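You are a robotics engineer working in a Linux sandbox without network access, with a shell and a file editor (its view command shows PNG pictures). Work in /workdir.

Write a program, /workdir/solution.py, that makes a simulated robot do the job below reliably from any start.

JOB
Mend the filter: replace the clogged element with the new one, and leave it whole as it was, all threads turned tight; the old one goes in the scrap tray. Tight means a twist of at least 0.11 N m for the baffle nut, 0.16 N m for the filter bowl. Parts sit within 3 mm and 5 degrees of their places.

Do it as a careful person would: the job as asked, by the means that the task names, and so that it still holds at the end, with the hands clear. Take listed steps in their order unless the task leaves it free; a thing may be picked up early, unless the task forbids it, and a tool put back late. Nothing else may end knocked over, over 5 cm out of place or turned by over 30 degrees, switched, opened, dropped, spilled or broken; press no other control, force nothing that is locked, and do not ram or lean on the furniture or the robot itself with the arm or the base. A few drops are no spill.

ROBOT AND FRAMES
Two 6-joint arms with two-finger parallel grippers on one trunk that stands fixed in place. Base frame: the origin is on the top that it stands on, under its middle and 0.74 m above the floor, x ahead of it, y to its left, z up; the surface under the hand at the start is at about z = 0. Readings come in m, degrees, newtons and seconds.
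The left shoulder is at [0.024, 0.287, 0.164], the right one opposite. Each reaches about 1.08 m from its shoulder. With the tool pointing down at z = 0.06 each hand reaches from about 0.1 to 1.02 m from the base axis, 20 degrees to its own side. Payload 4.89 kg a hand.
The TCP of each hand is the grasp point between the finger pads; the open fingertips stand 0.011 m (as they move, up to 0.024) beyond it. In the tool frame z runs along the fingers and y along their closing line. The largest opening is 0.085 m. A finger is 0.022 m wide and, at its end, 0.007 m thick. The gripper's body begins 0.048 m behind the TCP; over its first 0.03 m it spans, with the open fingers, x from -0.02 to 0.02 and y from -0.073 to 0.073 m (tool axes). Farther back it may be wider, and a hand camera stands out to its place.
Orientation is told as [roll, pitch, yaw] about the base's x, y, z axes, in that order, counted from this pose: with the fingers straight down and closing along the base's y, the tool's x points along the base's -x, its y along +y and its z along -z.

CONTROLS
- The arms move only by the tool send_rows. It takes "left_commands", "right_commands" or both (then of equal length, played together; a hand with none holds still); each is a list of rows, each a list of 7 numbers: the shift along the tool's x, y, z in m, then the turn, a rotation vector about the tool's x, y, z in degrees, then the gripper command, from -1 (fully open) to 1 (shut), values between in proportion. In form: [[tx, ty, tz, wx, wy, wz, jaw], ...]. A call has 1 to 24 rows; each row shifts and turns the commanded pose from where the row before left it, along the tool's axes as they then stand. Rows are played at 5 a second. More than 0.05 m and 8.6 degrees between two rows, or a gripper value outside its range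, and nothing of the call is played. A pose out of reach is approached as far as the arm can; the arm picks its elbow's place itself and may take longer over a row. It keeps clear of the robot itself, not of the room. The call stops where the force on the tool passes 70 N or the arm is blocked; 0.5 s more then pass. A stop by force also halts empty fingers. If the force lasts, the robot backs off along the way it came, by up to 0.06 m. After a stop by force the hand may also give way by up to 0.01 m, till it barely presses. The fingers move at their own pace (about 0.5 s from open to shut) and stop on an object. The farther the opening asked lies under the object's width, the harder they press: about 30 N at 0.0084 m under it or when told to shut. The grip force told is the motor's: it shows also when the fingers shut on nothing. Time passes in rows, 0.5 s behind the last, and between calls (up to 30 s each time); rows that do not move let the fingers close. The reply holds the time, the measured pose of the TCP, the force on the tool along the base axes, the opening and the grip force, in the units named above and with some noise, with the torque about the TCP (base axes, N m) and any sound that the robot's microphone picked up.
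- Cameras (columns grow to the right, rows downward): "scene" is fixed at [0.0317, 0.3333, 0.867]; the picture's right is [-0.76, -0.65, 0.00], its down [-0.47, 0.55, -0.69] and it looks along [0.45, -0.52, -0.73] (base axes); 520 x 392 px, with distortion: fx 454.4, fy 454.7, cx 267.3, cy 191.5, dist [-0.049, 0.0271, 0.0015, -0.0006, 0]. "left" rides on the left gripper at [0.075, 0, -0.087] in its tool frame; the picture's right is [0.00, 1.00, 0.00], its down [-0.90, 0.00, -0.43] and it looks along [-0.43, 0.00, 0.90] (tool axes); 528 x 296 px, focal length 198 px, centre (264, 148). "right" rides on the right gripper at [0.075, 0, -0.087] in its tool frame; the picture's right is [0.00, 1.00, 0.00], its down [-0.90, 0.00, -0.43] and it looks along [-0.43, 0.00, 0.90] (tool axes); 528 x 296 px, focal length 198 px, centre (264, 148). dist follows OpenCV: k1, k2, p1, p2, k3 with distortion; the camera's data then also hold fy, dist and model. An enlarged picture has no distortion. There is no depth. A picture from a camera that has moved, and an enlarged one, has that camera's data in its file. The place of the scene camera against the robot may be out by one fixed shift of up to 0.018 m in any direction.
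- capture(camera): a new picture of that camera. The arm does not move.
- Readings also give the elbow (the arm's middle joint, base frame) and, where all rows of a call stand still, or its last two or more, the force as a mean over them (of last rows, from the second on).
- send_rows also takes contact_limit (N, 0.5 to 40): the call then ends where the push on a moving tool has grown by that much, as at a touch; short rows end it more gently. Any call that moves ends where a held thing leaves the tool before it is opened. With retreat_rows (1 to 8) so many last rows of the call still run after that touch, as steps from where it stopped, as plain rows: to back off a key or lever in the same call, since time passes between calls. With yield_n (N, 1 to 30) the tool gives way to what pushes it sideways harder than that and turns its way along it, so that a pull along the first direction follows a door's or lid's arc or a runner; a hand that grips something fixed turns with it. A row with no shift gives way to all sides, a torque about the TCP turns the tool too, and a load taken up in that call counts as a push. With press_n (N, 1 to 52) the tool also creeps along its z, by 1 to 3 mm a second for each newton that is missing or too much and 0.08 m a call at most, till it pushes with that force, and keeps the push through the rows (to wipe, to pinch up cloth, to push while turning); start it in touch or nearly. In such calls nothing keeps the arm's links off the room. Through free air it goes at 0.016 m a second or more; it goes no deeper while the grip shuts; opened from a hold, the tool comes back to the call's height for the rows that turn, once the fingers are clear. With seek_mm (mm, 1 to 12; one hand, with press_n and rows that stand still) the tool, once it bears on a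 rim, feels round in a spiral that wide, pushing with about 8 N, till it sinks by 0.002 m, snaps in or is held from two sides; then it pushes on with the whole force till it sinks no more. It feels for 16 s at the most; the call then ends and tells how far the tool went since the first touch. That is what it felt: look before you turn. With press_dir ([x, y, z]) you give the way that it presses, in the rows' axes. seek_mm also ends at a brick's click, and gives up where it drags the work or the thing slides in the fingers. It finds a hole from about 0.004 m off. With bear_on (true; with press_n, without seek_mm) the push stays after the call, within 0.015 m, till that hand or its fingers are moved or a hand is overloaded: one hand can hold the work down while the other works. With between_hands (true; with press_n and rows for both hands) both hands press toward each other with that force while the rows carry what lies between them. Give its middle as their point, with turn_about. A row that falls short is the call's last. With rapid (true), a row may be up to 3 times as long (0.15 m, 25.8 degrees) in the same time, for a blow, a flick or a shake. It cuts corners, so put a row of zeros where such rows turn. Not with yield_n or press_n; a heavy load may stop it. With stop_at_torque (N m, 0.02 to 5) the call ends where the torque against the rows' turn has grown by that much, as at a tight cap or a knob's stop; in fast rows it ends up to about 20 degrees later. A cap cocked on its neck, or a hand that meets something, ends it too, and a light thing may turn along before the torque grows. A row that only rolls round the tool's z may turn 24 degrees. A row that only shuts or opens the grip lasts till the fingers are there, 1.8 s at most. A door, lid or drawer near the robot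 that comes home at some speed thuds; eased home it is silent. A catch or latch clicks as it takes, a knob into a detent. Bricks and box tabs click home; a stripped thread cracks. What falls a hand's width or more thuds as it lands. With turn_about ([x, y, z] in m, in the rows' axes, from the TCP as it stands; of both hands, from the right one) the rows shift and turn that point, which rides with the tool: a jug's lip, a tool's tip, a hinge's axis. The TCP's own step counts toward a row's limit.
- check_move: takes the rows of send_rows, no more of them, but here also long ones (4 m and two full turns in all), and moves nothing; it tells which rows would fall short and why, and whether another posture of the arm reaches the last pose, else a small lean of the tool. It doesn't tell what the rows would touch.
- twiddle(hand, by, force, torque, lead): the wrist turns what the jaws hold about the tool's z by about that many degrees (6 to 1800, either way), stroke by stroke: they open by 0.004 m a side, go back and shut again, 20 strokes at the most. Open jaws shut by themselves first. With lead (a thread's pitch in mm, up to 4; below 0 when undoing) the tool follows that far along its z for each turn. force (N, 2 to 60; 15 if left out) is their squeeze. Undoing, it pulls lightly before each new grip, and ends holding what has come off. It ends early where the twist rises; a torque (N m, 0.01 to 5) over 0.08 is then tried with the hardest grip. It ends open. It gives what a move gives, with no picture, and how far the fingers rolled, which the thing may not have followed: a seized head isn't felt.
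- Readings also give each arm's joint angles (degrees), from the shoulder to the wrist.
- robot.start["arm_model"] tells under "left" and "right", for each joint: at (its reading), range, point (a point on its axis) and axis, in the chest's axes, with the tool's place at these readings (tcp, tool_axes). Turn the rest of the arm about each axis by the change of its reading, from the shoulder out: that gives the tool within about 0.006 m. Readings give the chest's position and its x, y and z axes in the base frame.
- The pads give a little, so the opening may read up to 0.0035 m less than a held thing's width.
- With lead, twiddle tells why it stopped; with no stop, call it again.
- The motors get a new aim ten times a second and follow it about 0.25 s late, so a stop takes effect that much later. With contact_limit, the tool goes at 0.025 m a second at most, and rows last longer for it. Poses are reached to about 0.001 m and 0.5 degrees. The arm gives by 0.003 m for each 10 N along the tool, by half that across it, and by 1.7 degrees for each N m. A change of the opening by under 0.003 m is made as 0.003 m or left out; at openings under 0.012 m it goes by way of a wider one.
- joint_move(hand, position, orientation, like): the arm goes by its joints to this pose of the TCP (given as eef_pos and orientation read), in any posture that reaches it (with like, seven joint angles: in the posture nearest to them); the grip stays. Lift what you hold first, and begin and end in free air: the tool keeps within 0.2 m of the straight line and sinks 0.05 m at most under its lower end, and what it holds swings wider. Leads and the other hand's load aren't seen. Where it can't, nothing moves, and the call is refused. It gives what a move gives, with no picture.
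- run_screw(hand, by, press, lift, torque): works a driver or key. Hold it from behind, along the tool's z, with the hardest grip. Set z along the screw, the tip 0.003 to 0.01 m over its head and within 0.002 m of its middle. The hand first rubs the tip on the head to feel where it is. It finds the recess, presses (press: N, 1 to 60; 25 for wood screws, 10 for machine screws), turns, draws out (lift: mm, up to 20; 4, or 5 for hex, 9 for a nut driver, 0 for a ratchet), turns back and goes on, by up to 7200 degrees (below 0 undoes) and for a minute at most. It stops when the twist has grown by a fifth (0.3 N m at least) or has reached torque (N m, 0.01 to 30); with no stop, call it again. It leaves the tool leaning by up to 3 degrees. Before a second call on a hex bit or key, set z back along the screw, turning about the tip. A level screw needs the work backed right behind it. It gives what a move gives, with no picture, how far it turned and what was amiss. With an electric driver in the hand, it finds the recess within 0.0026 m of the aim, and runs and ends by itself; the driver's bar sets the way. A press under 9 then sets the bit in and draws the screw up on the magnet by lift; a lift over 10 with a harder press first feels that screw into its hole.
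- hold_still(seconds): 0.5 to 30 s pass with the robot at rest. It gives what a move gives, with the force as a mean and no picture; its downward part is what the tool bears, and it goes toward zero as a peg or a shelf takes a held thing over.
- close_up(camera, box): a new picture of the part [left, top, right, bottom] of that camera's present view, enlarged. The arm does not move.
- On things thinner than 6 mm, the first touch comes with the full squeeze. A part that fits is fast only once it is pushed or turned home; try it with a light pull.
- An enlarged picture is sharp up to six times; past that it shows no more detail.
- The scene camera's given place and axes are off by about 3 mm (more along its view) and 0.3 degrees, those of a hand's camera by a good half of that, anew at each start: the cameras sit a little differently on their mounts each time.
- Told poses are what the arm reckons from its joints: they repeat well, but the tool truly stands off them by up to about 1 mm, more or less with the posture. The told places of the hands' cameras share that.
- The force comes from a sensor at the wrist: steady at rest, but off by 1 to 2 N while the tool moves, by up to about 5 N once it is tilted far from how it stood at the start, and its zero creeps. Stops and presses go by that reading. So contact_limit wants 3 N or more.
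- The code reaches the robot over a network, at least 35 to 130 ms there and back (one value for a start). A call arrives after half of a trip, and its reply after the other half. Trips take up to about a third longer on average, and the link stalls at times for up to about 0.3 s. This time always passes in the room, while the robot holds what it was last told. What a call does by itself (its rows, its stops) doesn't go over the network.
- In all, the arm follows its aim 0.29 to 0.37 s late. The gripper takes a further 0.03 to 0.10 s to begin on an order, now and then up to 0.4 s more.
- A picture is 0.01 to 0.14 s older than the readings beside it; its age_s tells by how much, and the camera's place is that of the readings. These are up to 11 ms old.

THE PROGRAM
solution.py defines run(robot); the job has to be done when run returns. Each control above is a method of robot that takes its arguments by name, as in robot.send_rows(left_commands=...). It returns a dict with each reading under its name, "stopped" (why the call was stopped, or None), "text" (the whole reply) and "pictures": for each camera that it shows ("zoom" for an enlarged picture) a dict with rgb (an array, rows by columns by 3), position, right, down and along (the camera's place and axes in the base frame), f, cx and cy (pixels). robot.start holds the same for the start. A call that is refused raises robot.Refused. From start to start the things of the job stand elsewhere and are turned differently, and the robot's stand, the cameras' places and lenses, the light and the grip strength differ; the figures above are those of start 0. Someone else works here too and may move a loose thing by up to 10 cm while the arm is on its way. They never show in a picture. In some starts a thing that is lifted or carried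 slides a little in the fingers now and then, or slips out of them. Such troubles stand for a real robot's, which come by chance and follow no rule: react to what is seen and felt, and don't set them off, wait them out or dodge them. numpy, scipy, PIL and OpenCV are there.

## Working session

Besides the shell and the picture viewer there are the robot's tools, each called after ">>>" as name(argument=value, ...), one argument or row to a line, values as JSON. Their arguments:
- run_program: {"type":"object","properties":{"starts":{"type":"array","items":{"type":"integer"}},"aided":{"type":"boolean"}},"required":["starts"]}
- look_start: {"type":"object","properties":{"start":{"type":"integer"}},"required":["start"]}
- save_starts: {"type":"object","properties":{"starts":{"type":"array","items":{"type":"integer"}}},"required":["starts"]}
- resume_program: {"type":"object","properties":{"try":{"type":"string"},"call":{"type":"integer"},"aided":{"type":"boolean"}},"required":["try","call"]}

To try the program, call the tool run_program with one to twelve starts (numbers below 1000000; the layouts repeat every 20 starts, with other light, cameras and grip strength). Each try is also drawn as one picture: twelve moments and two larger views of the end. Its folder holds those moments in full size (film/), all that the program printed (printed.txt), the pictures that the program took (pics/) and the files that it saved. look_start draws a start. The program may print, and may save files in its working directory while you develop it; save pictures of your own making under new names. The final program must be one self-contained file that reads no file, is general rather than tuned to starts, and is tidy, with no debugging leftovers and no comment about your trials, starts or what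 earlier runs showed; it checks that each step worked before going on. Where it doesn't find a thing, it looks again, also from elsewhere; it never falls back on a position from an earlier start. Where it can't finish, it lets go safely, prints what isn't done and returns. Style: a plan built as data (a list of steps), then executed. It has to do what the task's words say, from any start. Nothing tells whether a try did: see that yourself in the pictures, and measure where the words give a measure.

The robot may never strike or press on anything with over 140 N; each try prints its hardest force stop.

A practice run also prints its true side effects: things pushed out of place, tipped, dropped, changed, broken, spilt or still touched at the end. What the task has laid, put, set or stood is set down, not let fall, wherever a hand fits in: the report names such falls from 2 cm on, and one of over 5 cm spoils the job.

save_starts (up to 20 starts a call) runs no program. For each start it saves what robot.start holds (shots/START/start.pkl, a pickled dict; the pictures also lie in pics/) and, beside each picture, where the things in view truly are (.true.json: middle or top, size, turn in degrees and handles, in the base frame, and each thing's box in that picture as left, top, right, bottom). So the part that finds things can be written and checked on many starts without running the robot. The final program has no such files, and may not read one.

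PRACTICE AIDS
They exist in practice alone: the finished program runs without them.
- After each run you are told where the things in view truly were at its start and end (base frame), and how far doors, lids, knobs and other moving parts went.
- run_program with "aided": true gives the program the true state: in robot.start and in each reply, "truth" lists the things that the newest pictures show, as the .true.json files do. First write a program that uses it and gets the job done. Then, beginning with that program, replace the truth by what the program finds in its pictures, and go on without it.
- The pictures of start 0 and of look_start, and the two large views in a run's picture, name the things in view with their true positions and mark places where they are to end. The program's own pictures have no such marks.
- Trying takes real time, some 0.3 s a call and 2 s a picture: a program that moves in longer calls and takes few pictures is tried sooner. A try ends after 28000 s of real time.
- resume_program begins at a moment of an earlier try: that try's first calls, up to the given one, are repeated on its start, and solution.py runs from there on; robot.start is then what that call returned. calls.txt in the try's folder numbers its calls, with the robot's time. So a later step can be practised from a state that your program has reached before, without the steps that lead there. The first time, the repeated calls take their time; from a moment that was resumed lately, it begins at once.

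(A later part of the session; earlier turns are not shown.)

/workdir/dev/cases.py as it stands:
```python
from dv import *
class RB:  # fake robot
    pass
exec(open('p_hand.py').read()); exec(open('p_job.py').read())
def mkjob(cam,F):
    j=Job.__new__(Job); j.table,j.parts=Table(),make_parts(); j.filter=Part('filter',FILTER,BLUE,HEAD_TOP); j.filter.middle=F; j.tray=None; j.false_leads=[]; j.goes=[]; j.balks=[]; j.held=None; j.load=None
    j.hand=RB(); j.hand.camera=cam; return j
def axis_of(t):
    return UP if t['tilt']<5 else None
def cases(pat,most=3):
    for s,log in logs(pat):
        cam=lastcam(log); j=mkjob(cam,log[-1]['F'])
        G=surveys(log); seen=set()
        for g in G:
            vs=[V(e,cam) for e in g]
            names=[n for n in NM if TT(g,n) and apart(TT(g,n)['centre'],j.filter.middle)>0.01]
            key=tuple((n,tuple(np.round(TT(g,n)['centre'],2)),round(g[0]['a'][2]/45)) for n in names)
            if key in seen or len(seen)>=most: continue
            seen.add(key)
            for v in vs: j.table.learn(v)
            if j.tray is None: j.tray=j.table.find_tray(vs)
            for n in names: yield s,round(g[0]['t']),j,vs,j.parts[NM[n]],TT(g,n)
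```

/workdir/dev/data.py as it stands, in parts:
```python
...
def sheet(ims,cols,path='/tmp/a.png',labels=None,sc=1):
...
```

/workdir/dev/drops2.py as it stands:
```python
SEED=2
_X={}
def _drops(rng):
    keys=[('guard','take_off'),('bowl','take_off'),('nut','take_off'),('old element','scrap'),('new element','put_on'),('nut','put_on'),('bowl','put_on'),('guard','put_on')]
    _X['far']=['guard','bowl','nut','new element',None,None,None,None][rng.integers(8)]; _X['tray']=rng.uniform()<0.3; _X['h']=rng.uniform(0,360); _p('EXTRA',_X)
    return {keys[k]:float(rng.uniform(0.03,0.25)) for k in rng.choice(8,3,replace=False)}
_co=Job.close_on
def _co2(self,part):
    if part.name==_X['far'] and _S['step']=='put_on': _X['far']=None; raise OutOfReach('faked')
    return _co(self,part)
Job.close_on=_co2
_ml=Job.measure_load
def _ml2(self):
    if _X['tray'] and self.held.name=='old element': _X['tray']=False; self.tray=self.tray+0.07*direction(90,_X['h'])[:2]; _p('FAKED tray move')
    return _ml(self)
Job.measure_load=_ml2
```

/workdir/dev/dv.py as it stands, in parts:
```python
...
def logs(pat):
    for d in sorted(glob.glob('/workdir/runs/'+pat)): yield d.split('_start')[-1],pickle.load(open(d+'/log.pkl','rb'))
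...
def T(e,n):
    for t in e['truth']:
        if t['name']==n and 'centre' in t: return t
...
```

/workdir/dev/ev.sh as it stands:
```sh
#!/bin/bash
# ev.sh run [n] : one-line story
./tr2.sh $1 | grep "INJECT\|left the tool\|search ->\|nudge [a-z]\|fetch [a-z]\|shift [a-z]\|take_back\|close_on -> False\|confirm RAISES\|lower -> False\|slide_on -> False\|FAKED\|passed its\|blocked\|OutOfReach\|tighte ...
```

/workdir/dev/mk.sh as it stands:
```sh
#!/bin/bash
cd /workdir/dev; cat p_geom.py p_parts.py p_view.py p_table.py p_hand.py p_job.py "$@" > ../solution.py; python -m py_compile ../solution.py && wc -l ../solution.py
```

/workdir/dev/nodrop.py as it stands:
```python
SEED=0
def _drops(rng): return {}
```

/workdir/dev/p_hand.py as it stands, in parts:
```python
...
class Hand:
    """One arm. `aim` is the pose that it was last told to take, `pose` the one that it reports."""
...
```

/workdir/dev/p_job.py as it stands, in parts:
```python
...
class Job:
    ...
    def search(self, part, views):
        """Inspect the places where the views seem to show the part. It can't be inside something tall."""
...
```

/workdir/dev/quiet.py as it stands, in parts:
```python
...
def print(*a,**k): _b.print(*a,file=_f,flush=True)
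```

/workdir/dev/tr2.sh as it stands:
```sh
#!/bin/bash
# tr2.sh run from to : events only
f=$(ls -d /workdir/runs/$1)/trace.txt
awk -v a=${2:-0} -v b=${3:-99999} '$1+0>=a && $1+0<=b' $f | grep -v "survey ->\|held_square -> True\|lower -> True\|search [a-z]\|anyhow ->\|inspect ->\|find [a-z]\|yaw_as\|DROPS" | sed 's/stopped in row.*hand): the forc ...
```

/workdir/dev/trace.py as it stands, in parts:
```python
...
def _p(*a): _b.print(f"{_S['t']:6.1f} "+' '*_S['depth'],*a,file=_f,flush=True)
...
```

```bash
cd /workdir/dev; cat >> trace.py <<'E'
_mv=Hand.move
def _mv2(self,*poses,**k):
    r=_mv(self,*poses,**k)
    if r:
        d=(poses[-1]-self.pose)[:3]
        if np.linalg.norm(d)>0.0018: _p('DRIFT',(d*1000).round(1),_sys._getframe(1).f_code.co_name,k)
    return r
Hand.move=_mv2
E
python t5.py | tail -12; ./mk.sh trace.py nodrop.py; awk 'length>120' p_*.py
```

```text
84 bowl [0.1135 0.022  0.0243] [ 0.9937  0.1118 -0.0062]
   grip [ 0.12    0.0228  0.0355  0.     30.      6.4197] 0.063 0.05s
   grip [   0.0979    0.0203    0.0357    0.      -30.     -173.5803] 0.063 0.07s
   grip [   0.1135    0.022     0.0373    0.        0.     -173.5803] 0.063 0.05s
   nudge [  0.1135   0.0634   0.0296   0.       0.     -90.    ]
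   park [  0.18     0.0542   0.0585   0.     -45.     -90.    ] [0.193 0.193 0.193 0.178 0.168 0.153 0.138 0.123 0.108 0.096 0.096 0.096 0.096 0.096 0.096 0.096 0.096 0.096 0.096 0.096 0.096 0.096 0.096 0.096 0.099 0.101 0.102 0.102 0.102 0.102 0.101 0.088]
90 guard [0.1981 0.001  0.0273] [-0.2264 -0.974   0.0041]
   grip [  0.1981   0.001    0.0403   0.       0.     -13.088 ] 0.072 0.05s
   grip [  0.1981   0.001    0.0403   0.       0.     -13.088 ] 0.072 0.05s
   grip [  0.1974  -0.0023   0.0399   0.     -15.      76.912 ] 0.071 0.06s
   nudge [  0.1733   0.044    0.0719   0.       0.     -60.    ]
   park [   0.31      0.075     0.0415    0.       -0.     -120.    ] [0.089 0.089 0.089 0.09  0.09  0.09  0.09  0.084 0.082 0.082 0.082 0.082 0.082 0.082 0.082 0.082 0.082 0.082 0.082 0.082 0.082 0.082 0.082 0.082 0.072]
1424 ../solution.py
```

>>> run_program(
  starts=[138,139,140,141,142,143,144,145,146,147,148,149],
  aided=true,
)

```text
start 138: the program ran to its end; ended at 975 s after 363 calls; force stops 0; side effects: none; picture: runs/036_start138/film.png
truly, at the start (base frame, m): new element middle [0.218, -0.151, 0.018], turned -13.0 degrees; filter bowl middle [0.298, -0.05, 0.081], turned -90.0 degrees; bowl guard middle [0.298, -0.05, 0.065], turned -90.0 degrees; scrap tray top [0.307, 0.105, 0.004], turned -61.0 degrees; filter leaflet middle [0.532, -0.039, 0.133], turned -98.0 degrees; pallet leaflet middle [0.576, -0.5, 0.133], turned -90.0 degrees; scrap tray middle [0.307, 0.105, 0.015], turned -61.0 degrees
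truly, at the end (base frame, m): filter bowl middle [0.298, -0.05, 0.081], turned -86.0 degrees; bowl guard middle [0.298, -0.05, 0.065], turned -90.0 degrees; clogged element middle [0.309, 0.104, 0.022], turned -90.0 degrees; scrap tray top [0.307, 0.105, 0.004], turned -61.0 degrees; filter leaflet middle [0.532, -0.039, 0.133], turned -98.0 degrees; scrap tray middle [0.307, 0.105, 0.015], turned -61.0 degrees; pallet plate middle [0.268, -0.3, 0.022], turned -86.0 degrees
The filter is mended.

start 139: the program ran to its end; ended at 1049 s after 404 calls; force stops 0; side effects: none; picture: runs/036_start139/film.png
truly, at the start (base frame, m): new element middle [0.212, 0.021, 0.018], turned 83.0 degrees; filter bowl middle [0.348, 0.0, 0.081], turned -90.0 degrees; bowl guard middle [0.348, 0.0, 0.065], turned -90.0 degrees; scrap tray top [0.309, 0.18, 0.004], turned -58.0 degrees; filter leaflet middle [0.552, 0.028, 0.133], turned -91.0 degrees; pallet leaflet middle [0.627, -0.45, 0.133], turned -90.0 degrees; pallet plate middle [0.318, -0.25, 0.022], turned -86.0 degrees; scrap tray middle [0.309, 0.18, 0.015], turned -58.0 degrees
truly, at the end (base frame, m): filter bowl middle [0.348, 0.0, 0.081], turned 170.0 degrees; bowl guard middle [0.348, 0.0, 0.065], turned -89.0 degrees; clogged element middle [0.307, 0.179, 0.022], turned -60.0 degrees; scrap tray top [0.309, 0.18, 0.004], turned -58.0 degrees; filter leaflet middle [0.552, 0.028, 0.133], turned -91.0 degrees; scrap tray middle [0.309, 0.18, 0.015], turned -58.0 degrees; pallet plate middle [0.318, -0.25, 0.022], turned -86.0 degrees
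The filter is mended.

start 140: the program ran to its end; ended at 985 s after 353 calls; force stops 0; side effects: none; picture: runs/036_start140/film.png
truly, at the start (base frame, m): new element middle [0.287, -0.059, 0.018], turned -81.0 degrees; filter bowl middle [0.348, -0.1, 0.081], turned -90.0 degrees; bowl guard middle [0.348, -0.1, 0.065], turned -90.0 degrees; scrap tray top [0.335, 0.103, 0.004], turned -90.0 degrees; pallet leaflet middle [0.626, -0.55, 0.133], turned -90.0 degrees; filter leaflet middle [0.588, -0.074, 0.133], turned -94.0 degrees; scrap tray middle [0.335, 0.103, 0.015], turned -90.0 degrees; pallet plate middle [0.318, -0.35, 0.022], turned -86.0 degrees
truly, at the end (base frame, m): filter bowl middle [0.348, -0.1, 0.081], turned -87.0 degrees; bowl guard middle [0.348, -0.1, 0.065], turned -90.0 degrees; clogged element middle [0.337, 0.101, 0.022], turned -90.0 degrees; scrap tray top [0.335, 0.103, 0.004], turned -90.0 degrees; filter leaflet middle [0.588, -0.074, 0.133], turned -94.0 degrees; scrap tray middle [0.335, 0.103, 0.015], turned -90.0 degrees; pallet plate middle [0.318, -0.35, 0.022], turned -86.0 degrees
The filter is mended.

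start 141: the program ran to its end; ended at 1012 s after 340 calls; force stops 0; side effects: none; picture: runs/036_start141/film.png
truly, at the start (base frame, m): new element middle [0.26, -0.125, 0.018], turned -101.0 degrees; filter bowl middle [0.348, -0.1, 0.081], turned -90.0 degrees; bowl guard middle [0.348, -0.1, 0.065], turned -90.0 degrees; scrap tray top [0.309, 0.121, 0.004], turned -65.0 degrees; filter leaflet middle [0.539, -0.071, 0.133], turned -92.0 degrees; scrap tray middle [0.309, 0.121, 0.015], turned -65.0 degrees; pallet plate middle [0.318, -0.35, 0.022], turned -86.0 degrees; pallet leaflet middle [0.627, -0.55, 0.133], turned -90.0 degrees
truly, at the end (base frame, m): filter bowl middle [0.348, -0.1, 0.081], turned -87.0 degrees; bowl guard middle [0.348, -0.1, 0.065], turned -89.0 degrees; clogged element middle [0.309, 0.12, 0.022], turned -60.0 degrees; scrap tray top [0.309, 0.121, 0.004], turned -65.0 degrees; filter leaflet middle [0.539, -0.071, 0.133], turned -92.0 degrees; scrap tray middle [0.309, 0.121, 0.015], turned -65.0 degrees; pallet plate middle [0.318, -0.35, 0.022], turned -86.0 degrees
The filter is mended.

start 142: the program ran to its end; ended at 1103 s after 435 calls; force stops 0; side effects: none; picture: runs/036_start142/film.png
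truly, at the start (base frame, m): new element middle [0.337, -0.08, 0.018], turned 45.0 degrees; filter bowl middle [0.348, 0.0, 0.081], turned -90.0 degrees; bowl guard middle [0.348, 0.0, 0.065], turned -90.0 degrees; scrap tray top [0.281, 0.171, 0.004], turned -54.0 degrees; filter leaflet middle [0.606, 0.007, 0.133], turned -97.0 degrees; pallet plate middle [0.318, -0.25, 0.022], turned -86.0 degrees
truly, at the end (base frame, m): filter bowl middle [0.348, 0.0, 0.081], turned -139.0 degrees; bowl guard middle [0.348, 0.0, 0.065], turned -89.0 degrees; clogged element middle [0.281, 0.168, 0.022], turned -72.0 degrees; scrap tray top [0.281, 0.171, 0.004], turned -54.0 degrees; filter leaflet middle [0.606, 0.007, 0.133], turned -97.0 degrees; scrap tray middle [0.281, 0.171, 0.015], turned -54.0 degrees; pallet plate middle [0.318, -0.25, 0.022], turned -86.0 degrees
The filter is mended.

start 143: the program ran to its end; ended at 977 s after 342 calls; force stops 0; side effects: none; picture: runs/036_start143/film.png
truly, at the start (base frame, m): new element middle [0.369, -0.033, 0.018], turned 80.0 degrees; filter bowl middle [0.348, 0.05, 0.081], turned -90.0 degrees; bowl guard middle [0.348, 0.05, 0.065], turned -90.0 degrees; scrap tray top [0.314, 0.212, 0.004], turned -118.0 degrees; pallet leaflet middle [0.627, -0.4, 0.133], turned -90.0 degrees; filter leaflet middle [0.585, 0.133, 0.133], turned -89.0 degrees; pallet plate middle [0.318, -0.2, 0.022], turned -86.0 degrees
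truly, at the end (base frame, m): filter bowl middle [0.348, 0.05, 0.081], turned -116.0 degrees; bowl guard middle [0.348, 0.05, 0.065], turned -90.0 degrees; clogged element middle [0.311, 0.205, 0.022], turned -90.0 degrees; scrap tray top [0.314, 0.212, 0.004], turned -118.0 degrees; filter leaflet middle [0.585, 0.133, 0.133], turned -89.0 degrees; scrap tray middle [0.314, 0.212, 0.015], turned -118.0 degrees; pallet plate middle [0.318, -0.2, 0.022], turned -86.0 degrees
The filter is mended.

start 144: the program ran to its end; ended at 1056 s after 400 calls; force stops 0; side effects: none; picture: runs/036_start144/film.png
truly, at the start (base frame, m): new element middle [0.357, -0.122, 0.018], turned -100.0 degrees; filter bowl middle [0.298, -0.05, 0.081], turned -90.0 degrees; bowl guard middle [0.298, -0.05, 0.065], turned -90.0 degrees; scrap tray top [0.29, 0.158, 0.004], turned -91.0 degrees; filter leaflet middle [0.523, -0.016, 0.133], turned -92.0 degrees; scrap tray middle [0.29, 0.158, 0.015], turned -91.0 degrees; pallet leaflet middle [0.576, -0.5, 0.133], turned -90.0 degrees; pallet plate middle [0.268, -0.3, 0.022], turned -86.0 degrees
truly, at the end (base frame, m): filter bowl middle [0.298, -0.05, 0.081], turned -87.0 degrees; bowl guard middle [0.298, -0.05, 0.065], turned -89.0 degrees; clogged element middle [0.289, 0.158, 0.022], turned -90.0 degrees; scrap tray top [0.29, 0.158, 0.004], turned -91.0 degrees; filter leaflet middle [0.523, -0.016, 0.133], turned -92.0 degrees; scrap tray middle [0.29, 0.158, 0.015], turned -91.0 degrees; pallet plate middle [0.268, -0.3, 0.022], turned -86.0 degrees
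The filter is mended.

start 145: the program ran to its end; ended at 1008 s after 353 calls; force stops 0; side effects: none; picture: runs/036_start145/film.png
truly, at the start (base frame, m): new element middle [0.31, -0.116, 0.018], turned -152.0 degrees; filter bowl middle [0.348, -0.05, 0.081], turned -90.0 degrees; bowl guard middle [0.348, -0.05, 0.065], turned -90.0 degrees; scrap tray top [0.203, 0.026, 0.004], turned -94.0 degrees; pallet leaflet middle [0.627, -0.5, 0.133], turned -90.0 degrees; filter leaflet middle [0.543, 0.024, 0.133], turned -99.0 degrees; pallet plate middle [0.318, -0.3, 0.022], turned -86.0 degrees
truly, at the end (base frame, m): filter bowl middle [0.348, -0.05, 0.081], turned -143.0 degrees; bowl guard middle [0.348, -0.05, 0.065], turned -90.0 degrees; clogged element middle [0.205, 0.026, 0.022], turned -90.0 degrees; scrap tray top [0.203, 0.026, 0.004], turned -94.0 degrees; filter leaflet middle [0.543, 0.024, 0.133], turned -99.0 degrees; scrap tray middle [0.203, 0.026, 0.015], turned -94.0 degrees; pallet plate middle [0.318, -0.3, 0.022], turned -86.0 degrees
The filter is mended.

start 146: the program ran to its end; ended at 1064 s after 434 calls; force stops 0; side effects: none; picture: runs/036_start146/film.png
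truly, at the start (base frame, m): new element middle [0.204, -0.041, 0.018], turned -61.0 degrees; filter bowl middle [0.348, 0.05, 0.081], turned -90.0 degrees; bowl guard middle [0.348, 0.05, 0.065], turned -90.0 degrees; scrap tray top [0.233, 0.123, 0.004], turned -109.0 degrees; filter leaflet middle [0.535, 0.135, 0.133], turned -99.0 degrees; pallet plate middle [0.318, -0.2, 0.022], turned -86.0 degrees; pallet leaflet middle [0.627, -0.4, 0.133], turned -90.0 degrees
truly, at the end (base frame, m): filter bowl middle [0.348, 0.05, 0.081], turned -86.0 degrees; bowl guard middle [0.348, 0.05, 0.065], turned 36.0 degrees; clogged element middle [0.23, 0.118, 0.022], turned -100.0 degrees; scrap tray top [0.233, 0.123, 0.004], turned -109.0 degrees; filter leaflet middle [0.535, 0.135, 0.133], turned -99.0 degrees; scrap tray middle [0.233, 0.123, 0.015], turned -109.0 degrees; pallet plate middle [0.318, -0.2, 0.022], turned -86.0 degrees
The filter is mended.

start 147: the program ran to its end; ended at 1041 s after 420 calls; force stops 0; side effects: none; picture: runs/036_start147/film.png
truly, at the start (base frame, m): new element middle [0.239, -0.183, 0.018], turned -17.0 degrees; filter bowl middle [0.298, -0.05, 0.081], turned -90.0 degrees; bowl guard middle [0.298, -0.05, 0.065], turned -90.0 degrees; scrap tray top [0.263, 0.162, 0.004], turned -64.0 degrees; pallet leaflet middle [0.576, -0.5, 0.133], turned -90.0 degrees; filter leaflet middle [0.501, -0.056, 0.133], turned -91.0 degrees; scrap tray middle [0.263, 0.162, 0.015], turned -64.0 degrees
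truly, at the end (base frame, m): filter bowl middle [0.298, -0.05, 0.081], turned 94.0 degrees; bowl guard middle [0.298, -0.05, 0.065], turned -90.0 degrees; clogged element middle [0.262, 0.16, 0.022], turned -60.0 degrees; scrap tray top [0.263, 0.162, 0.004], turned -64.0 degrees; filter leaflet middle [0.501, -0.056, 0.133], turned -91.0 degrees; scrap tray middle [0.263, 0.162, 0.015], turned -64.0 degrees; pallet plate middle [0.268, -0.3, 0.022], turned -86.0 degrees
The filter is mended.

start 148: the program ran to its end; ended at 1144 s after 503 calls; force stops 0; side effects: none; picture: runs/036_start148/film.png
truly, at the start (base frame, m): new element middle [0.322, 0.015, 0.018], turned 64.0 degrees; filter bowl middle [0.298, -0.05, 0.081], turned -90.0 degrees; bowl guard middle [0.298, -0.05, 0.065], turned -90.0 degrees; scrap tray top [0.144, 0.053, 0.004], turned -101.0 degrees; pallet leaflet middle [0.576, -0.5, 0.133], turned -90.0 degrees; filter leaflet middle [0.521, -0.009, 0.133], turned -99.0 degrees; pallet plate middle [0.268, -0.3, 0.022], turned -86.0 degrees
truly, at the end (base frame, m): new element middle [0.298, -0.051, 0.063], turned 48.0 degrees; filter bowl middle [0.298, -0.05, 0.081], turned -87.0 degrees; bowl guard middle [0.298, -0.05, 0.065], turned -90.0 degrees; clogged element middle [0.144, 0.055, 0.022], turned -120.0 degrees; filter leaflet middle [0.521, -0.009, 0.133], turned -99.0 degrees; scrap tray middle [0.144, 0.053, 0.015], turned -101.0 degrees; pallet plate middle [0.268, -0.3, 0.022], turned -86.0 degrees
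The filter is mended.

start 149: the program ran to its end; ended at 1126 s after 506 calls; force stops 0; side effects: none; picture: runs/036_start149/film.png
truly, at the start (base frame, m): new element middle [0.304, -0.117, 0.018], turned 106.0 degrees; filter bowl middle [0.348, -0.05, 0.081], turned -90.0 degrees; bowl guard middle [0.348, -0.05, 0.065], turned -90.0 degrees; scrap tray top [0.26, 0.1, 0.004], turned -109.0 degrees; filter leaflet middle [0.563, 0.066, 0.133], turned -88.0 degrees; pallet leaflet middle [0.626, -0.5, 0.133], turned -90.0 degrees; pallet plate middle [0.318, -0.3, 0.022], turned -86.0 degrees
truly, at the end (base frame, m): filter bowl middle [0.348, -0.05, 0.081], turned -78.0 degrees; bowl guard middle [0.348, -0.05, 0.065], turned -89.0 degrees; clogged element middle [0.258, 0.097, 0.022], turned -81.0 degrees; scrap tray top [0.26, 0.1, 0.004], turned -109.0 degrees; filter leaflet middle [0.563, 0.066, 0.133], turned -88.0 degrees; scrap tray middle [0.26, 0.1, 0.015], turned -109.0 degrees; pallet plate middle [0.318, -0.3, 0.022], turned -86.0 degrees
The filter is mended.
```

```bash
cd /workdir/dev; for s in 138 139 140 141 142 143 144 145 146 147 148 149; do echo "== $s $(./ev.sh 036_start$s)"; grep -h DRIFT ../runs/036_start$s/trace.txt | sed 's/  */ /g' | cut -c1-70 | head -8 | tr '\n' '|'; echo; done
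```

```text
== 138 
 570.6 DRIFT [ 0.4 0.8 -1.9] feel {'step': 0.003, 'contact_limit': 4}| 570.6 DRIFT [ 0.4 0.8 -1.9] centre {}| 579.8 DRIFT [ 1.2 -1.5 1.5] travel {'step': 0.045}| 585.0 DRIFT [ 1.3 -1.1 0.6] centre {}| 585.9 DRIFT [ 1. -1.7 0.5] centre {}| 587.7 DRIFT [ 1.1 -1.4 0.6] centre {}| 588.8 DRIFT [ 1.1 -1.3 0.7] centre {}| 589.8 DRIFT [ 1.4 -1.4 0.6] centre {}|
== 139 485 SLIP the commanded pose is now th [0.146, -0.0|542 [0.144 -0.080 0.008] 0/0|
1013.6 DRIFT [ 1.1 -1.4 0.4] travel {'step': 0.03}|1019.8 DRIFT [ 1.4 -1.3 0.2] centre {}|1044.7 DRIFT [1. 1. 2.5] draw_back {'step': 0.015}|1049.0 DRIFT [1.7 0.2 2.2] clear_away {}|
== 140 
 503.5 DRIFT [-1.9 0.5 0.1] centre {}| 965.2 DRIFT [ 1.1 0.3 -1.8] feel {'step': 0.003, 'contact_limit': 4}| 965.2 DRIFT [ 1.1 0.3 -1.8] centre {}| 967.1 DRIFT [ 1.1 0.7 -2.3] centre {}| 968.0 DRIFT [ 1.1 0.3 -1.6] centre {}|
== 141 

== 142 855 SLIP [0.269, -0.076, 0.138] [1.2, -1.1, 0.3]|909 [0.250 -0.091 0.044] 0/0|
 89.1 DRIFT [ 0.6 -1.8 0.4] centre {}| 98.7 DRIFT [ 0.8 -1.6 -0.6] centre {}| 102.2 DRIFT [ 0.9 -1.6 0.3] feel {'step': 0.003, 'contact_limit': 35}| 118.3 DRIFT [ 1.4 1.1 -0.6] travel {'step': 0.045}| 131.7 DRIFT [ 0.7 -0.6 -1.6] centre {}| 133.6 DRIFT [ 1.3 0.2 -1.8] centre {}| 134.5 DRIFT [ 0.9 -0. -1.7] centre {}| 925.1 DRIFT [-1.2 -0.3 -1.4] feel {'step': 0.003, 'contact_limit': 6}|
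== 143 
 587.1 DRIFT [ 1.3 -0.4 -1.2] centre {}| 823.2 DRIFT [-0.2 0.5 -1.9] feel {'step': 0.003, 'contact_limit': 4}| 823.2 DRIFT [-0.2 0.5 -1.9] centre {}| 824.1 DRIFT [-0.6 0.4 -1.8] centre {}|
== 144 
 575.4 DRIFT [ 2. -0.7 0.4] travel {'step': 0.03}| 576.4 DRIFT [ 1.9 -0.8 0.2] travel {'step': 0.02}|
== 145 
 553.7 DRIFT [1.2 0.9 1.4] travel {'step': 0.045}| 556.4 DRIFT [1.3 1. 0.8] centre {}| 559.2 DRIFT [0.8 1.6 1. ] centre {}| 608.3 DRIFT [ 1.7 0.4 -1.2] travel {'step': 0.012}| 612.7 DRIFT [ 1. 0.7 -1.4] travel {'step': 0.02}| 613.8 DRIFT [ 1. 0.7 -1.4] centre {}| 614.8 DRIFT [ 1.2 0.8 -1.2] centre {}| 634.5 DRIFT [-1.7 -0.4 -0.7] centre {}|
== 146 915 SLIP the commanded pose is now th [0.334, 0.02|964 [0.197 -0.106 0.028] 90/90|
 134.2 DRIFT [ 0.7 0.1 -1.7] centre {}| 135.2 DRIFT [ 0.6 -0.7 -1.6] centre {}| 576.6 DRIFT [ 0.8 -1.2 1.2] feel {'step': 0.003, 'contact_limit': 15}| 794.7 DRIFT [ 0.4 -0.4 -2.2] feel {'step': 0.003, 'contact_limit': 4}| 794.7 DRIFT [ 0.4 -0.4 -2.2] centre {}|1048.0 DRIFT [ 1.2 -0.8 -1.1] feel {'step': 0.003, 'contact_limit': 4}|1048.0 DRIFT [ 1.2 -0.8 -1.1] centre {}|
== 147 793 cf!|848 [0.264 0.049 0.044] 0/0|
 498.3 DRIFT [1.3 1.2 1.2] travel {'step': 0.045}| 553.1 DRIFT [-1.6 1. -0.7] feel {'step': 0.003, 'contact_limit': 6}| 553.1 DRIFT [-1.6 1. -0.7] centre {}| 578.0 DRIFT [-0.3 0.3 -1.9] feel {'step': 0.003, 'contact_limit': 4}| 578.0 DRIFT [-0.3 0.3 -1.9] centre {}| 581.7 DRIFT [-0.9 0.1 -1.6] centre {}| 590.9 DRIFT [1.8 0.4 0.4] travel {'step': 0.045}| 864.9 DRIFT [-0.9 -1. -1.5] centre {}|
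== 148 99 SLIP [0.298, -0.050, 0.173] [-0.2, 0.0, -0.4]|147 [0.298 -0.05 0.064] 0/0|616 SLIP the commanded pose is now th [0.321, 0.01|666 [0.417 0.051 0.018] 0/180|
 593.8 DRIFT [ 0.6 1.8 -0.2] travel {'step': 0.045}| 595.1 DRIFT [ 0.7 1.9 -0.5] travel {'step': 0.045}| 597.1 DRIFT [ 0.7 1.7 -0.5] centre {}| 598.1 DRIFT [ 0.8 1.9 -0.6] centre {}| 600.2 DRIFT [ 0.8 1.8 -0.3] centre {}| 603.5 DRIFT [ 0.3 1.7 -1.4] feel {'step': 0.003, 'contact_limit': 6}| 603.5 DRIFT [ 0.3 1.7 -1.4] centre {}| 604.4 DRIFT [-0. 2. -0.4] centre {}|
== 149 494 SLIP the commanded pose is now th [0.345, 0.21|546 [0.343 0.215 0.008] 0/0|928 [0.367 -0.157 0.043] 0/0|
 630.6 DRIFT [ 1.5 -0.7 1. ] travel {'step': 0.045}| 642.4 DRIFT [2. 0.8 0.8] centre {}| 643.2 DRIFT [ 1.8 -0.2 0.4] centre {}| 651.8 DRIFT [ 1.8 0.3 -0.3] travel {'step': 0.012}| 654.8 DRIFT [1.9 0.1 0.3] travel {'step': 0.03}| 655.7 DRIFT [ 2. 0.2 -0.1] travel {'step': 0.02}| 969.3 DRIFT [-0.1 -0.3 -2.1] centre {}| 970.1 DRIFT [-0.4 0.2 -1.8] centre {}|
```

View /workdir/runs/036_start148/film.png

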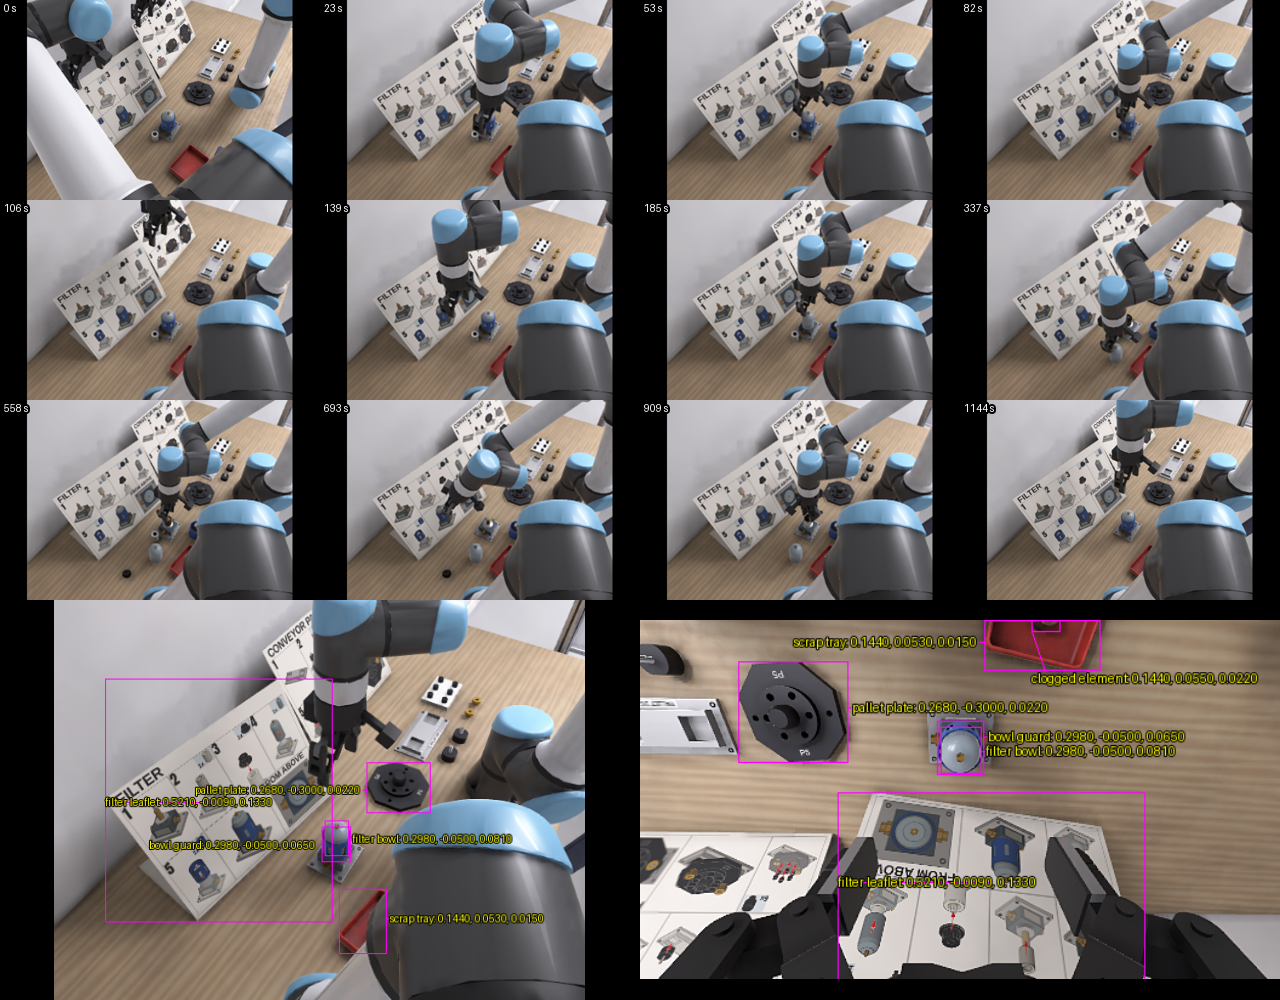

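```bash
cd /workdir/dev; ls ../runs/036_start148 ../runs/036_start148/film; ./tr2.sh 036_start148 600 800; cat > x.py <<'E'
from cases import *
for s,log in logs('036_start148'):
    for e in log:
        t=T(e,'new element')
        if t and e['t']>590: print(round(e['t']),e['tag'],t)
E
python x.py | cut -c1-220 | tail -22
```

```text
../runs/036_start148:
calls.txt
film
film.png
log.pkl
pics
printed.txt
solution.py
table.pkl
trace.txt

../runs/036_start148/film:
00_0s.png
01_23s.png
02_53s.png
03_82s.png
04_106s.png
05_139s.png
06_185s.png
07_337s.png
08_558s.png
09_693s.png
10_909s.png
11_1144s.png
 600.2 DRIFT [0.8 1.8 -0.3] centre {}
 603.5 DRIFT [0.3 1.7 -1.4] feel {'step': 0.003, 'contact_limit': 6}
 603.5 DRIFT [0.3 1.7 -1.4] centre {}
 604.4 DRIFT [-0. 2. -0.4] centre {}
 605.3 DRIFT [-0.4 2.3 -1.4] centre {}
 607.1 DRIFT [-0.3 1.6 -1.5] centre {}
 608.9 close_on -> True 
 610.6 DRIFT [-0.3 1.8 -1.2] feel {'step': 0.003, 'contact_limit': 15}
 611.6 measure_load -> True [0.1 0.1 23.5] [0. -0. -1.] err [-0.3 0.2 -0.6] tilt 0/0 q 0.64
 614.2 DRIFT [0.1 2.4 -1.1] travel {'step': 0.012}
 616.7 STOP send_rows the held thing left the tool; the commanded pose is now th [0.321, 0.0155, 0.1407] [-0.6, -0.4, -1.1]
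 616.7 SOUND heard: thud
 666.7 search -> [0.4177 0.0513 0.0184] err [-0.3 0.3 0.4] tilt 0/180 q 0.14
 666.7 pick_up new element
 672.1 approach -> ([0.4114 0.0496 0.0387 0. -30. 15.] 0.044) 
 674.1 confirm -> [0.4169 0.0512 0.0184] err [-1.1 0.2 0.4] tilt 0/180 q 0.71
 678.9 confirm -> [0.4172 0.0512 0.0184] err [-0.8 0.2 0.4] tilt 0/180 q 0.65
 685.6 close_on -> True 
 688.4 measure_load -> True [4.5 -0. 21.] [-0.5 0. -0.87] err [-0.6 0.2 -0.5] tilt 0/180 q 0.69
 688.4 held_square -> False 
 688.4 park
 689.5 measure_load -> True [4.3 -0. 21.2] [-0.5 0. -0.87] err [-0.3 0.3 -0.7] tilt 0/180 q 0.76
 701.0 approach -> ([0.35 0.1318 0.0386 0. -29.7947 -90.] 0.044) 
 704.0 STOP send_rows touch [0.3514, 0.1324, 0.0387] [-1.8, -1.1, -0.3]
 707.5 confirm -> [0.3514 0.1255 0.018] err [0.4 -0.5 -0.] tilt 0/179 (old) q 0.83
 707.5 pick_up new element
 714.4 approach -> ([0.3514 0.1255 0.04 0. 0. 0.] 0.044) 
 716.4 confirm -> [0.3516 0.1257 0.018] err [0.6 -0.3 -0.] tilt 0/179 (old) q 0.75
 720.2 confirm -> [0.3515 0.1255 0.018] err [0.5 -0.5 0.] tilt 0/179 (old) q 0.72
 732.9 close_on -> True 
 735.7 measure_load -> True [-0.3 0. 22.1] [-0. 0.01 -1.] err [-0.2 0.3 -0.] tilt 0/180 q 0.66
 742.3 measure_load -> True [-0.3 -0. 22.2] [-0. 0.01 -1.] err [0.4 -0.3 -0.6] tilt 0/180 q 0.64
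 742.3 slide_on new element
 749.4 STOP send_rows touch [0.2976, -0.0507, 0.0853] [-0.3, -1.1, -0.5]
 749.4 slide_on -> True 
 752.9 confirm -> [0.2979 -0.0508 0.0631] err [-0.1 0.2 0.1] tilt 0/180 (old) q 0.66
 752.9 carry_out put_on fitted nut
 752.9 pick_up nut
 758.4 approach -> ([0.3334 0.2007 0.0285 0. 0. 0.] 0.048) 
 760.4 confirm -> [0.3334 0.2005 0.0075] err [-0.6 -0.5 -0.5] tilt 0/0 (old) q 0.70
 761.5 confirm -> [0.3334 0.2005 0.0075] err [-0.6 -0.5 -0.5] tilt 0/0 (old) q 0.70
 771.1 close_on -> True 
 773.9 measure_load -> True [-0.4 0. 22.1] [-0. 0. -1.] err [-0.5 -0. 14.2] tilt 0/0 (old) q 0.66
 780.9 measure_load -> True [-0.4 -0. 22.2] [-0. 0. -1.] err [-35.4 -251.3 108.4] tilt 0/0 (old) q 0.63
 780.9 slide_on nut
 785.2 STOP send_rows touch [0.2976, -0.0502, 0.1178] [-0.5, -0.7, -0.2]
 786.3 measure_load -> True [-0.3 0. 22.2] [-0. 0. -1.] err [-36.1 -251.1 87.6] tilt 0/0 (old) q 0.64
 786.3 slide_on -> True 
661 inspect {'name': 'new element', 'centre': [0.418, 0.051, 0.018], 'size': [0.03, 0.03, 0.036], 'yaw': 162.0, 'tilt': 180, 'foot_top_z': [0.0, 0.036]}
664 inspect {'name': 'new element', 'centre': [0.418, 0.051, 0.018], 'size': [0.03, 0.03, 0.036], 'yaw': 162.0, 'tilt': 180, 'foot_top_z': [0.0, 0.036]}
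667 inspect {'name': 'new element', 'centre': [0.418, 0.051, 0.018], 'size': [0.03, 0.03, 0.036], 'yaw': 162.0, 'tilt': 180, 'foot_top_z': [0.0, 0.036]}
674 confirm {'name': 'new element', 'centre': [0.418, 0.051, 0.018], 'size': [0.03, 0.03, 0.036], 'yaw': 162.0, 'tilt': 180, 'foot_top_z': [0.0, 0.036]}
679 confirm {'name': 'new element', 'centre': [0.418, 0.051, 0.018], 'size': [0.03, 0.03, 0.036], 'yaw': 162.0, 'tilt': 180, 'foot_top_z': [0.0, 0.036]}
688 measure_load {'name': 'new element', 'centre': [0.418, 0.051, 0.033], 'size': [0.03, 0.03, 0.036], 'yaw': 162.0, 'tilt': 180, 'foot_top_z': [0.015, 0.051]}
690 measure_load {'name': 'new element', 'centre': [0.418, 0.051, 0.033], 'size': [0.03, 0.03, 0.036], 'yaw': 162.0, 'tilt': 180, 'foot_top_z': [0.015, 0.051]}
736 measure_load {'name': 'new element', 'centre': [0.352, 0.126, 0.033], 'size': [0.03, 0.03, 0.036], 'yaw': 48.0, 'tilt': 180, 'foot_top_z': [0.015, 0.051]}
742 measure_load {'name': 'new element', 'centre': [0.297, -0.05, 0.127], 'size': [0.03, 0.03, 0.036], 'yaw': 48.0, 'tilt': 180, 'foot_top_z': [0.109, 0.145]}
946 confirm {'name': 'new element', 'centre': [0.298, -0.051, 0.063], 'size': [0.03, 0.03, 0.036], 'yaw': 48.0, 'tilt': 180, 'foot_top_z': [0.045, 0.081]}
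953 confirm {'name': 'new element', 'centre': [0.298, -0.051, 0.063], 'size': [0.03, 0.03, 0.036], 'yaw': 48.0, 'tilt': 180, 'foot_top_z': [0.045, 0.081]}
958 confirm {'name': 'new element', 'centre': [0.298, -0.051, 0.063], 'size': [0.03, 0.03, 0.036], 'yaw': 48.0, 'tilt': 180, 'foot_top_z': [0.045, 0.081]}
976 measure_load {'name': 'new element', 'centre': [0.298, -0.051, 0.063], 'size': [0.03, 0.03, 0.036], 'yaw': 48.0, 'tilt': 180, 'foot_top_z': [0.045, 0.081]}
982 measure_load {'name': 'new element', 'centre': [0.298, -0.051, 0.063], 'size': [0.03, 0.03, 0.036], 'yaw': 48.0, 'tilt': 180, 'foot_top_z': [0.045, 0.081]}
993 measure_load {'name': 'new element', 'centre': [0.298, -0.051, 0.063], 'size': [0.03, 0.03, 0.036], 'yaw': 48.0, 'tilt': 180, 'foot_top_z': [0.045, 0.081]}
1087 confirm {'name': 'new element', 'centre': [0.298, -0.051, 0.063], 'size': [0.03, 0.03, 0.036], 'yaw': 48.0, 'tilt': 180, 'foot_top_z': [0.045, 0.081]}
1093 confirm {'name': 'new element', 'centre': [0.298, -0.051, 0.063], 'size': [0.03, 0.03, 0.036], 'yaw': 48.0, 'tilt': 180, 'foot_top_z': [0.045, 0.081]}
1095 confirm {'name': 'new element', 'centre': [0.298, -0.051, 0.063], 'size': [0.03, 0.03, 0.036], 'yaw': 48.0, 'tilt': 180, 'foot_top_z': [0.045, 0.081]}
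1107 measure_load {'name': 'new element', 'centre': [0.298, -0.051, 0.063], 'size': [0.03, 0.03, 0.036], 'yaw': 48.0, 'tilt': 180, 'foot_top_z': [0.045, 0.081]}
1108 ? {'name': 'new element', 'centre': [0.298, -0.051, 0.063], 'size': [0.03, 0.03, 0.036], 'yaw': 48.0, 'tilt': 180, 'foot_top_z': [0.045, 0.081]}
1115 measure_load {'name': 'new element', 'centre': [0.298, -0.051, 0.063], 'size': [0.03, 0.03, 0.036], 'yaw': 48.0, 'tilt': 180, 'foot_top_z': [0.045, 0.081]}
1141 confirm {'name': 'new element', 'centre': [0.298, -0.051, 0.063], 'size': [0.03, 0.03, 0.036], 'yaw': 48.0, 'tilt': 180, 'foot_top_z': [0.045, 0.081]}
```

```bash
cd /workdir/dev; cat > x.py <<'E'
from cases import *
for s,log in logs('036_start148'):
    es=[e for e in log if (590<e['t']<615 or 670<e['t']<745) and e['tag'] in('confirm','measure_load')]
    print([(round(e['t']),e['tag']) for e in es])
    sheet([np.asarray(e['zoom']['rgb'],np.uint8) for e in es][:12],3)
for s,log in logs('036_start13[89]'):
    print(s,[(round(e['t']),e['tag']) for e in log if T(e,'new element') and e['t']>560])
E
python x.py | cut -c1-420
```

```text
[(597, 'confirm'), (599, 'confirm'), (612, 'measure_load'), (674, 'confirm'), (679, 'confirm'), (688, 'measure_load'), (690, 'measure_load'), (708, 'confirm'), (716, 'confirm'), (720, 'confirm'), (736, 'measure_load'), (742, 'measure_load')]
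138 [(562, 'measure_load'), (576, 'confirm'), (584, 'confirm'), (589, 'confirm'), (600, 'measure_load'), (607, 'measure_load'), (619, 'measure_load'), (779, 'confirm'), (786, 'confirm'), (790, 'confirm'), (803, 'measure_load'), (811, 'measure_load'), (826, 'measure_load'), (920, 'confirm'), (927, 'confirm'), (930, 'confirm'), (940, 'measure_load'), (941, '?'), (947, 'measure_load'), (972, 'confirm')]
139 [(565, 'measure_load'), (572, 'scrap'), (580, 'confirm'), (590, 'confirm'), (596, 'confirm'), (612, 'measure_load'), (621, 'measure_load'), (635, 'confirm'), (643, 'confirm'), (648, 'confirm'), (664, 'measure_load'), (671, 'measure_load'), (681, 'measure_load'), (837, 'confirm'), (845, 'confirm'), (850, 'confirm'), (869, 'measure_load'), (878, 'measure_load'), (886, 'measure_load'), (980, 'confirm'), (986, 'confi
```

View /tmp/a.png

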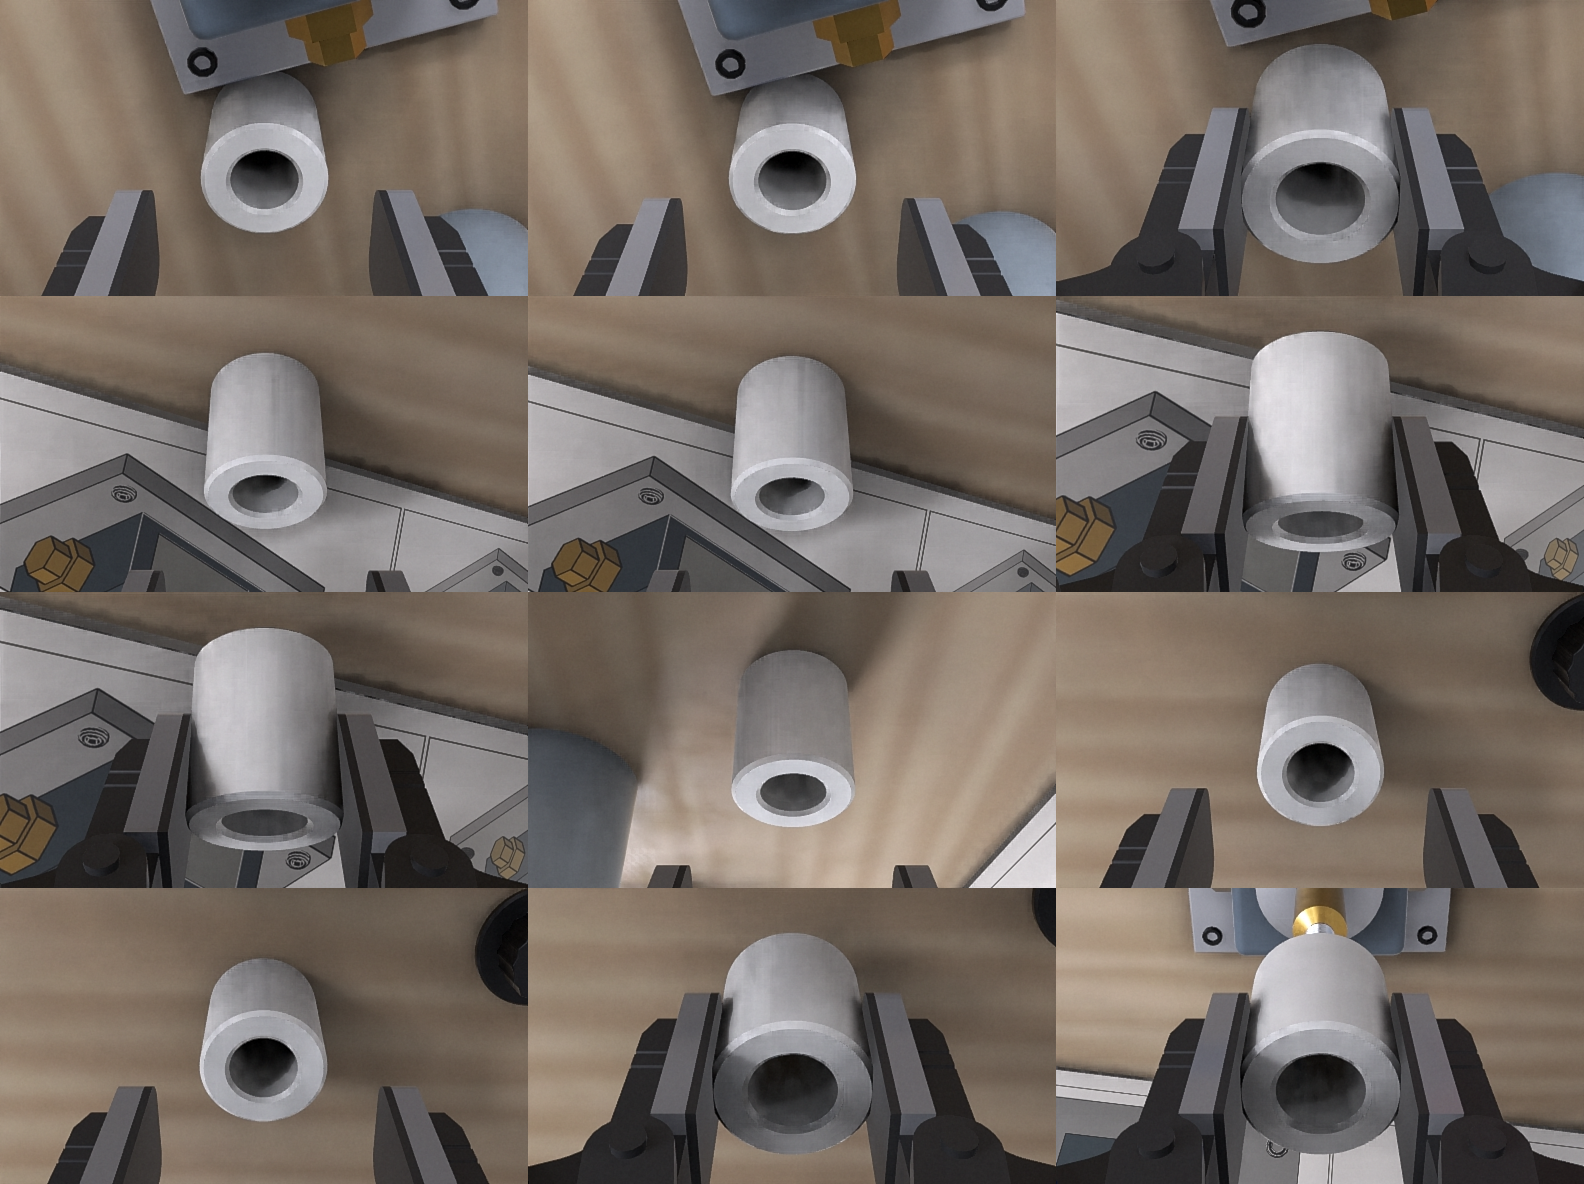

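```bash
cd /workdir/dev; cat ../runs/036_*/trace.txt | grep DRIFT | python -c "
import sys,re,numpy as np
d=[np.linalg.norm([float(x) for x in re.search(r'\[(.*?)\]',l).group(1).split()]) for l in sys.stdin]
print(len(d),np.sort(d)[-12:].round(1))"; sed -i 's/>0.0018: _p(.DRIFT/>0.003: _p('"'"'DRIFT/' trace.py; ./mk.sh trace.py drops2.py
```

```text
104 [2.3 2.3 2.3 2.4 2.4 2.6 2.6 2.7 2.8 2.9 8.5 9.2]
1438 ../solution.py
```

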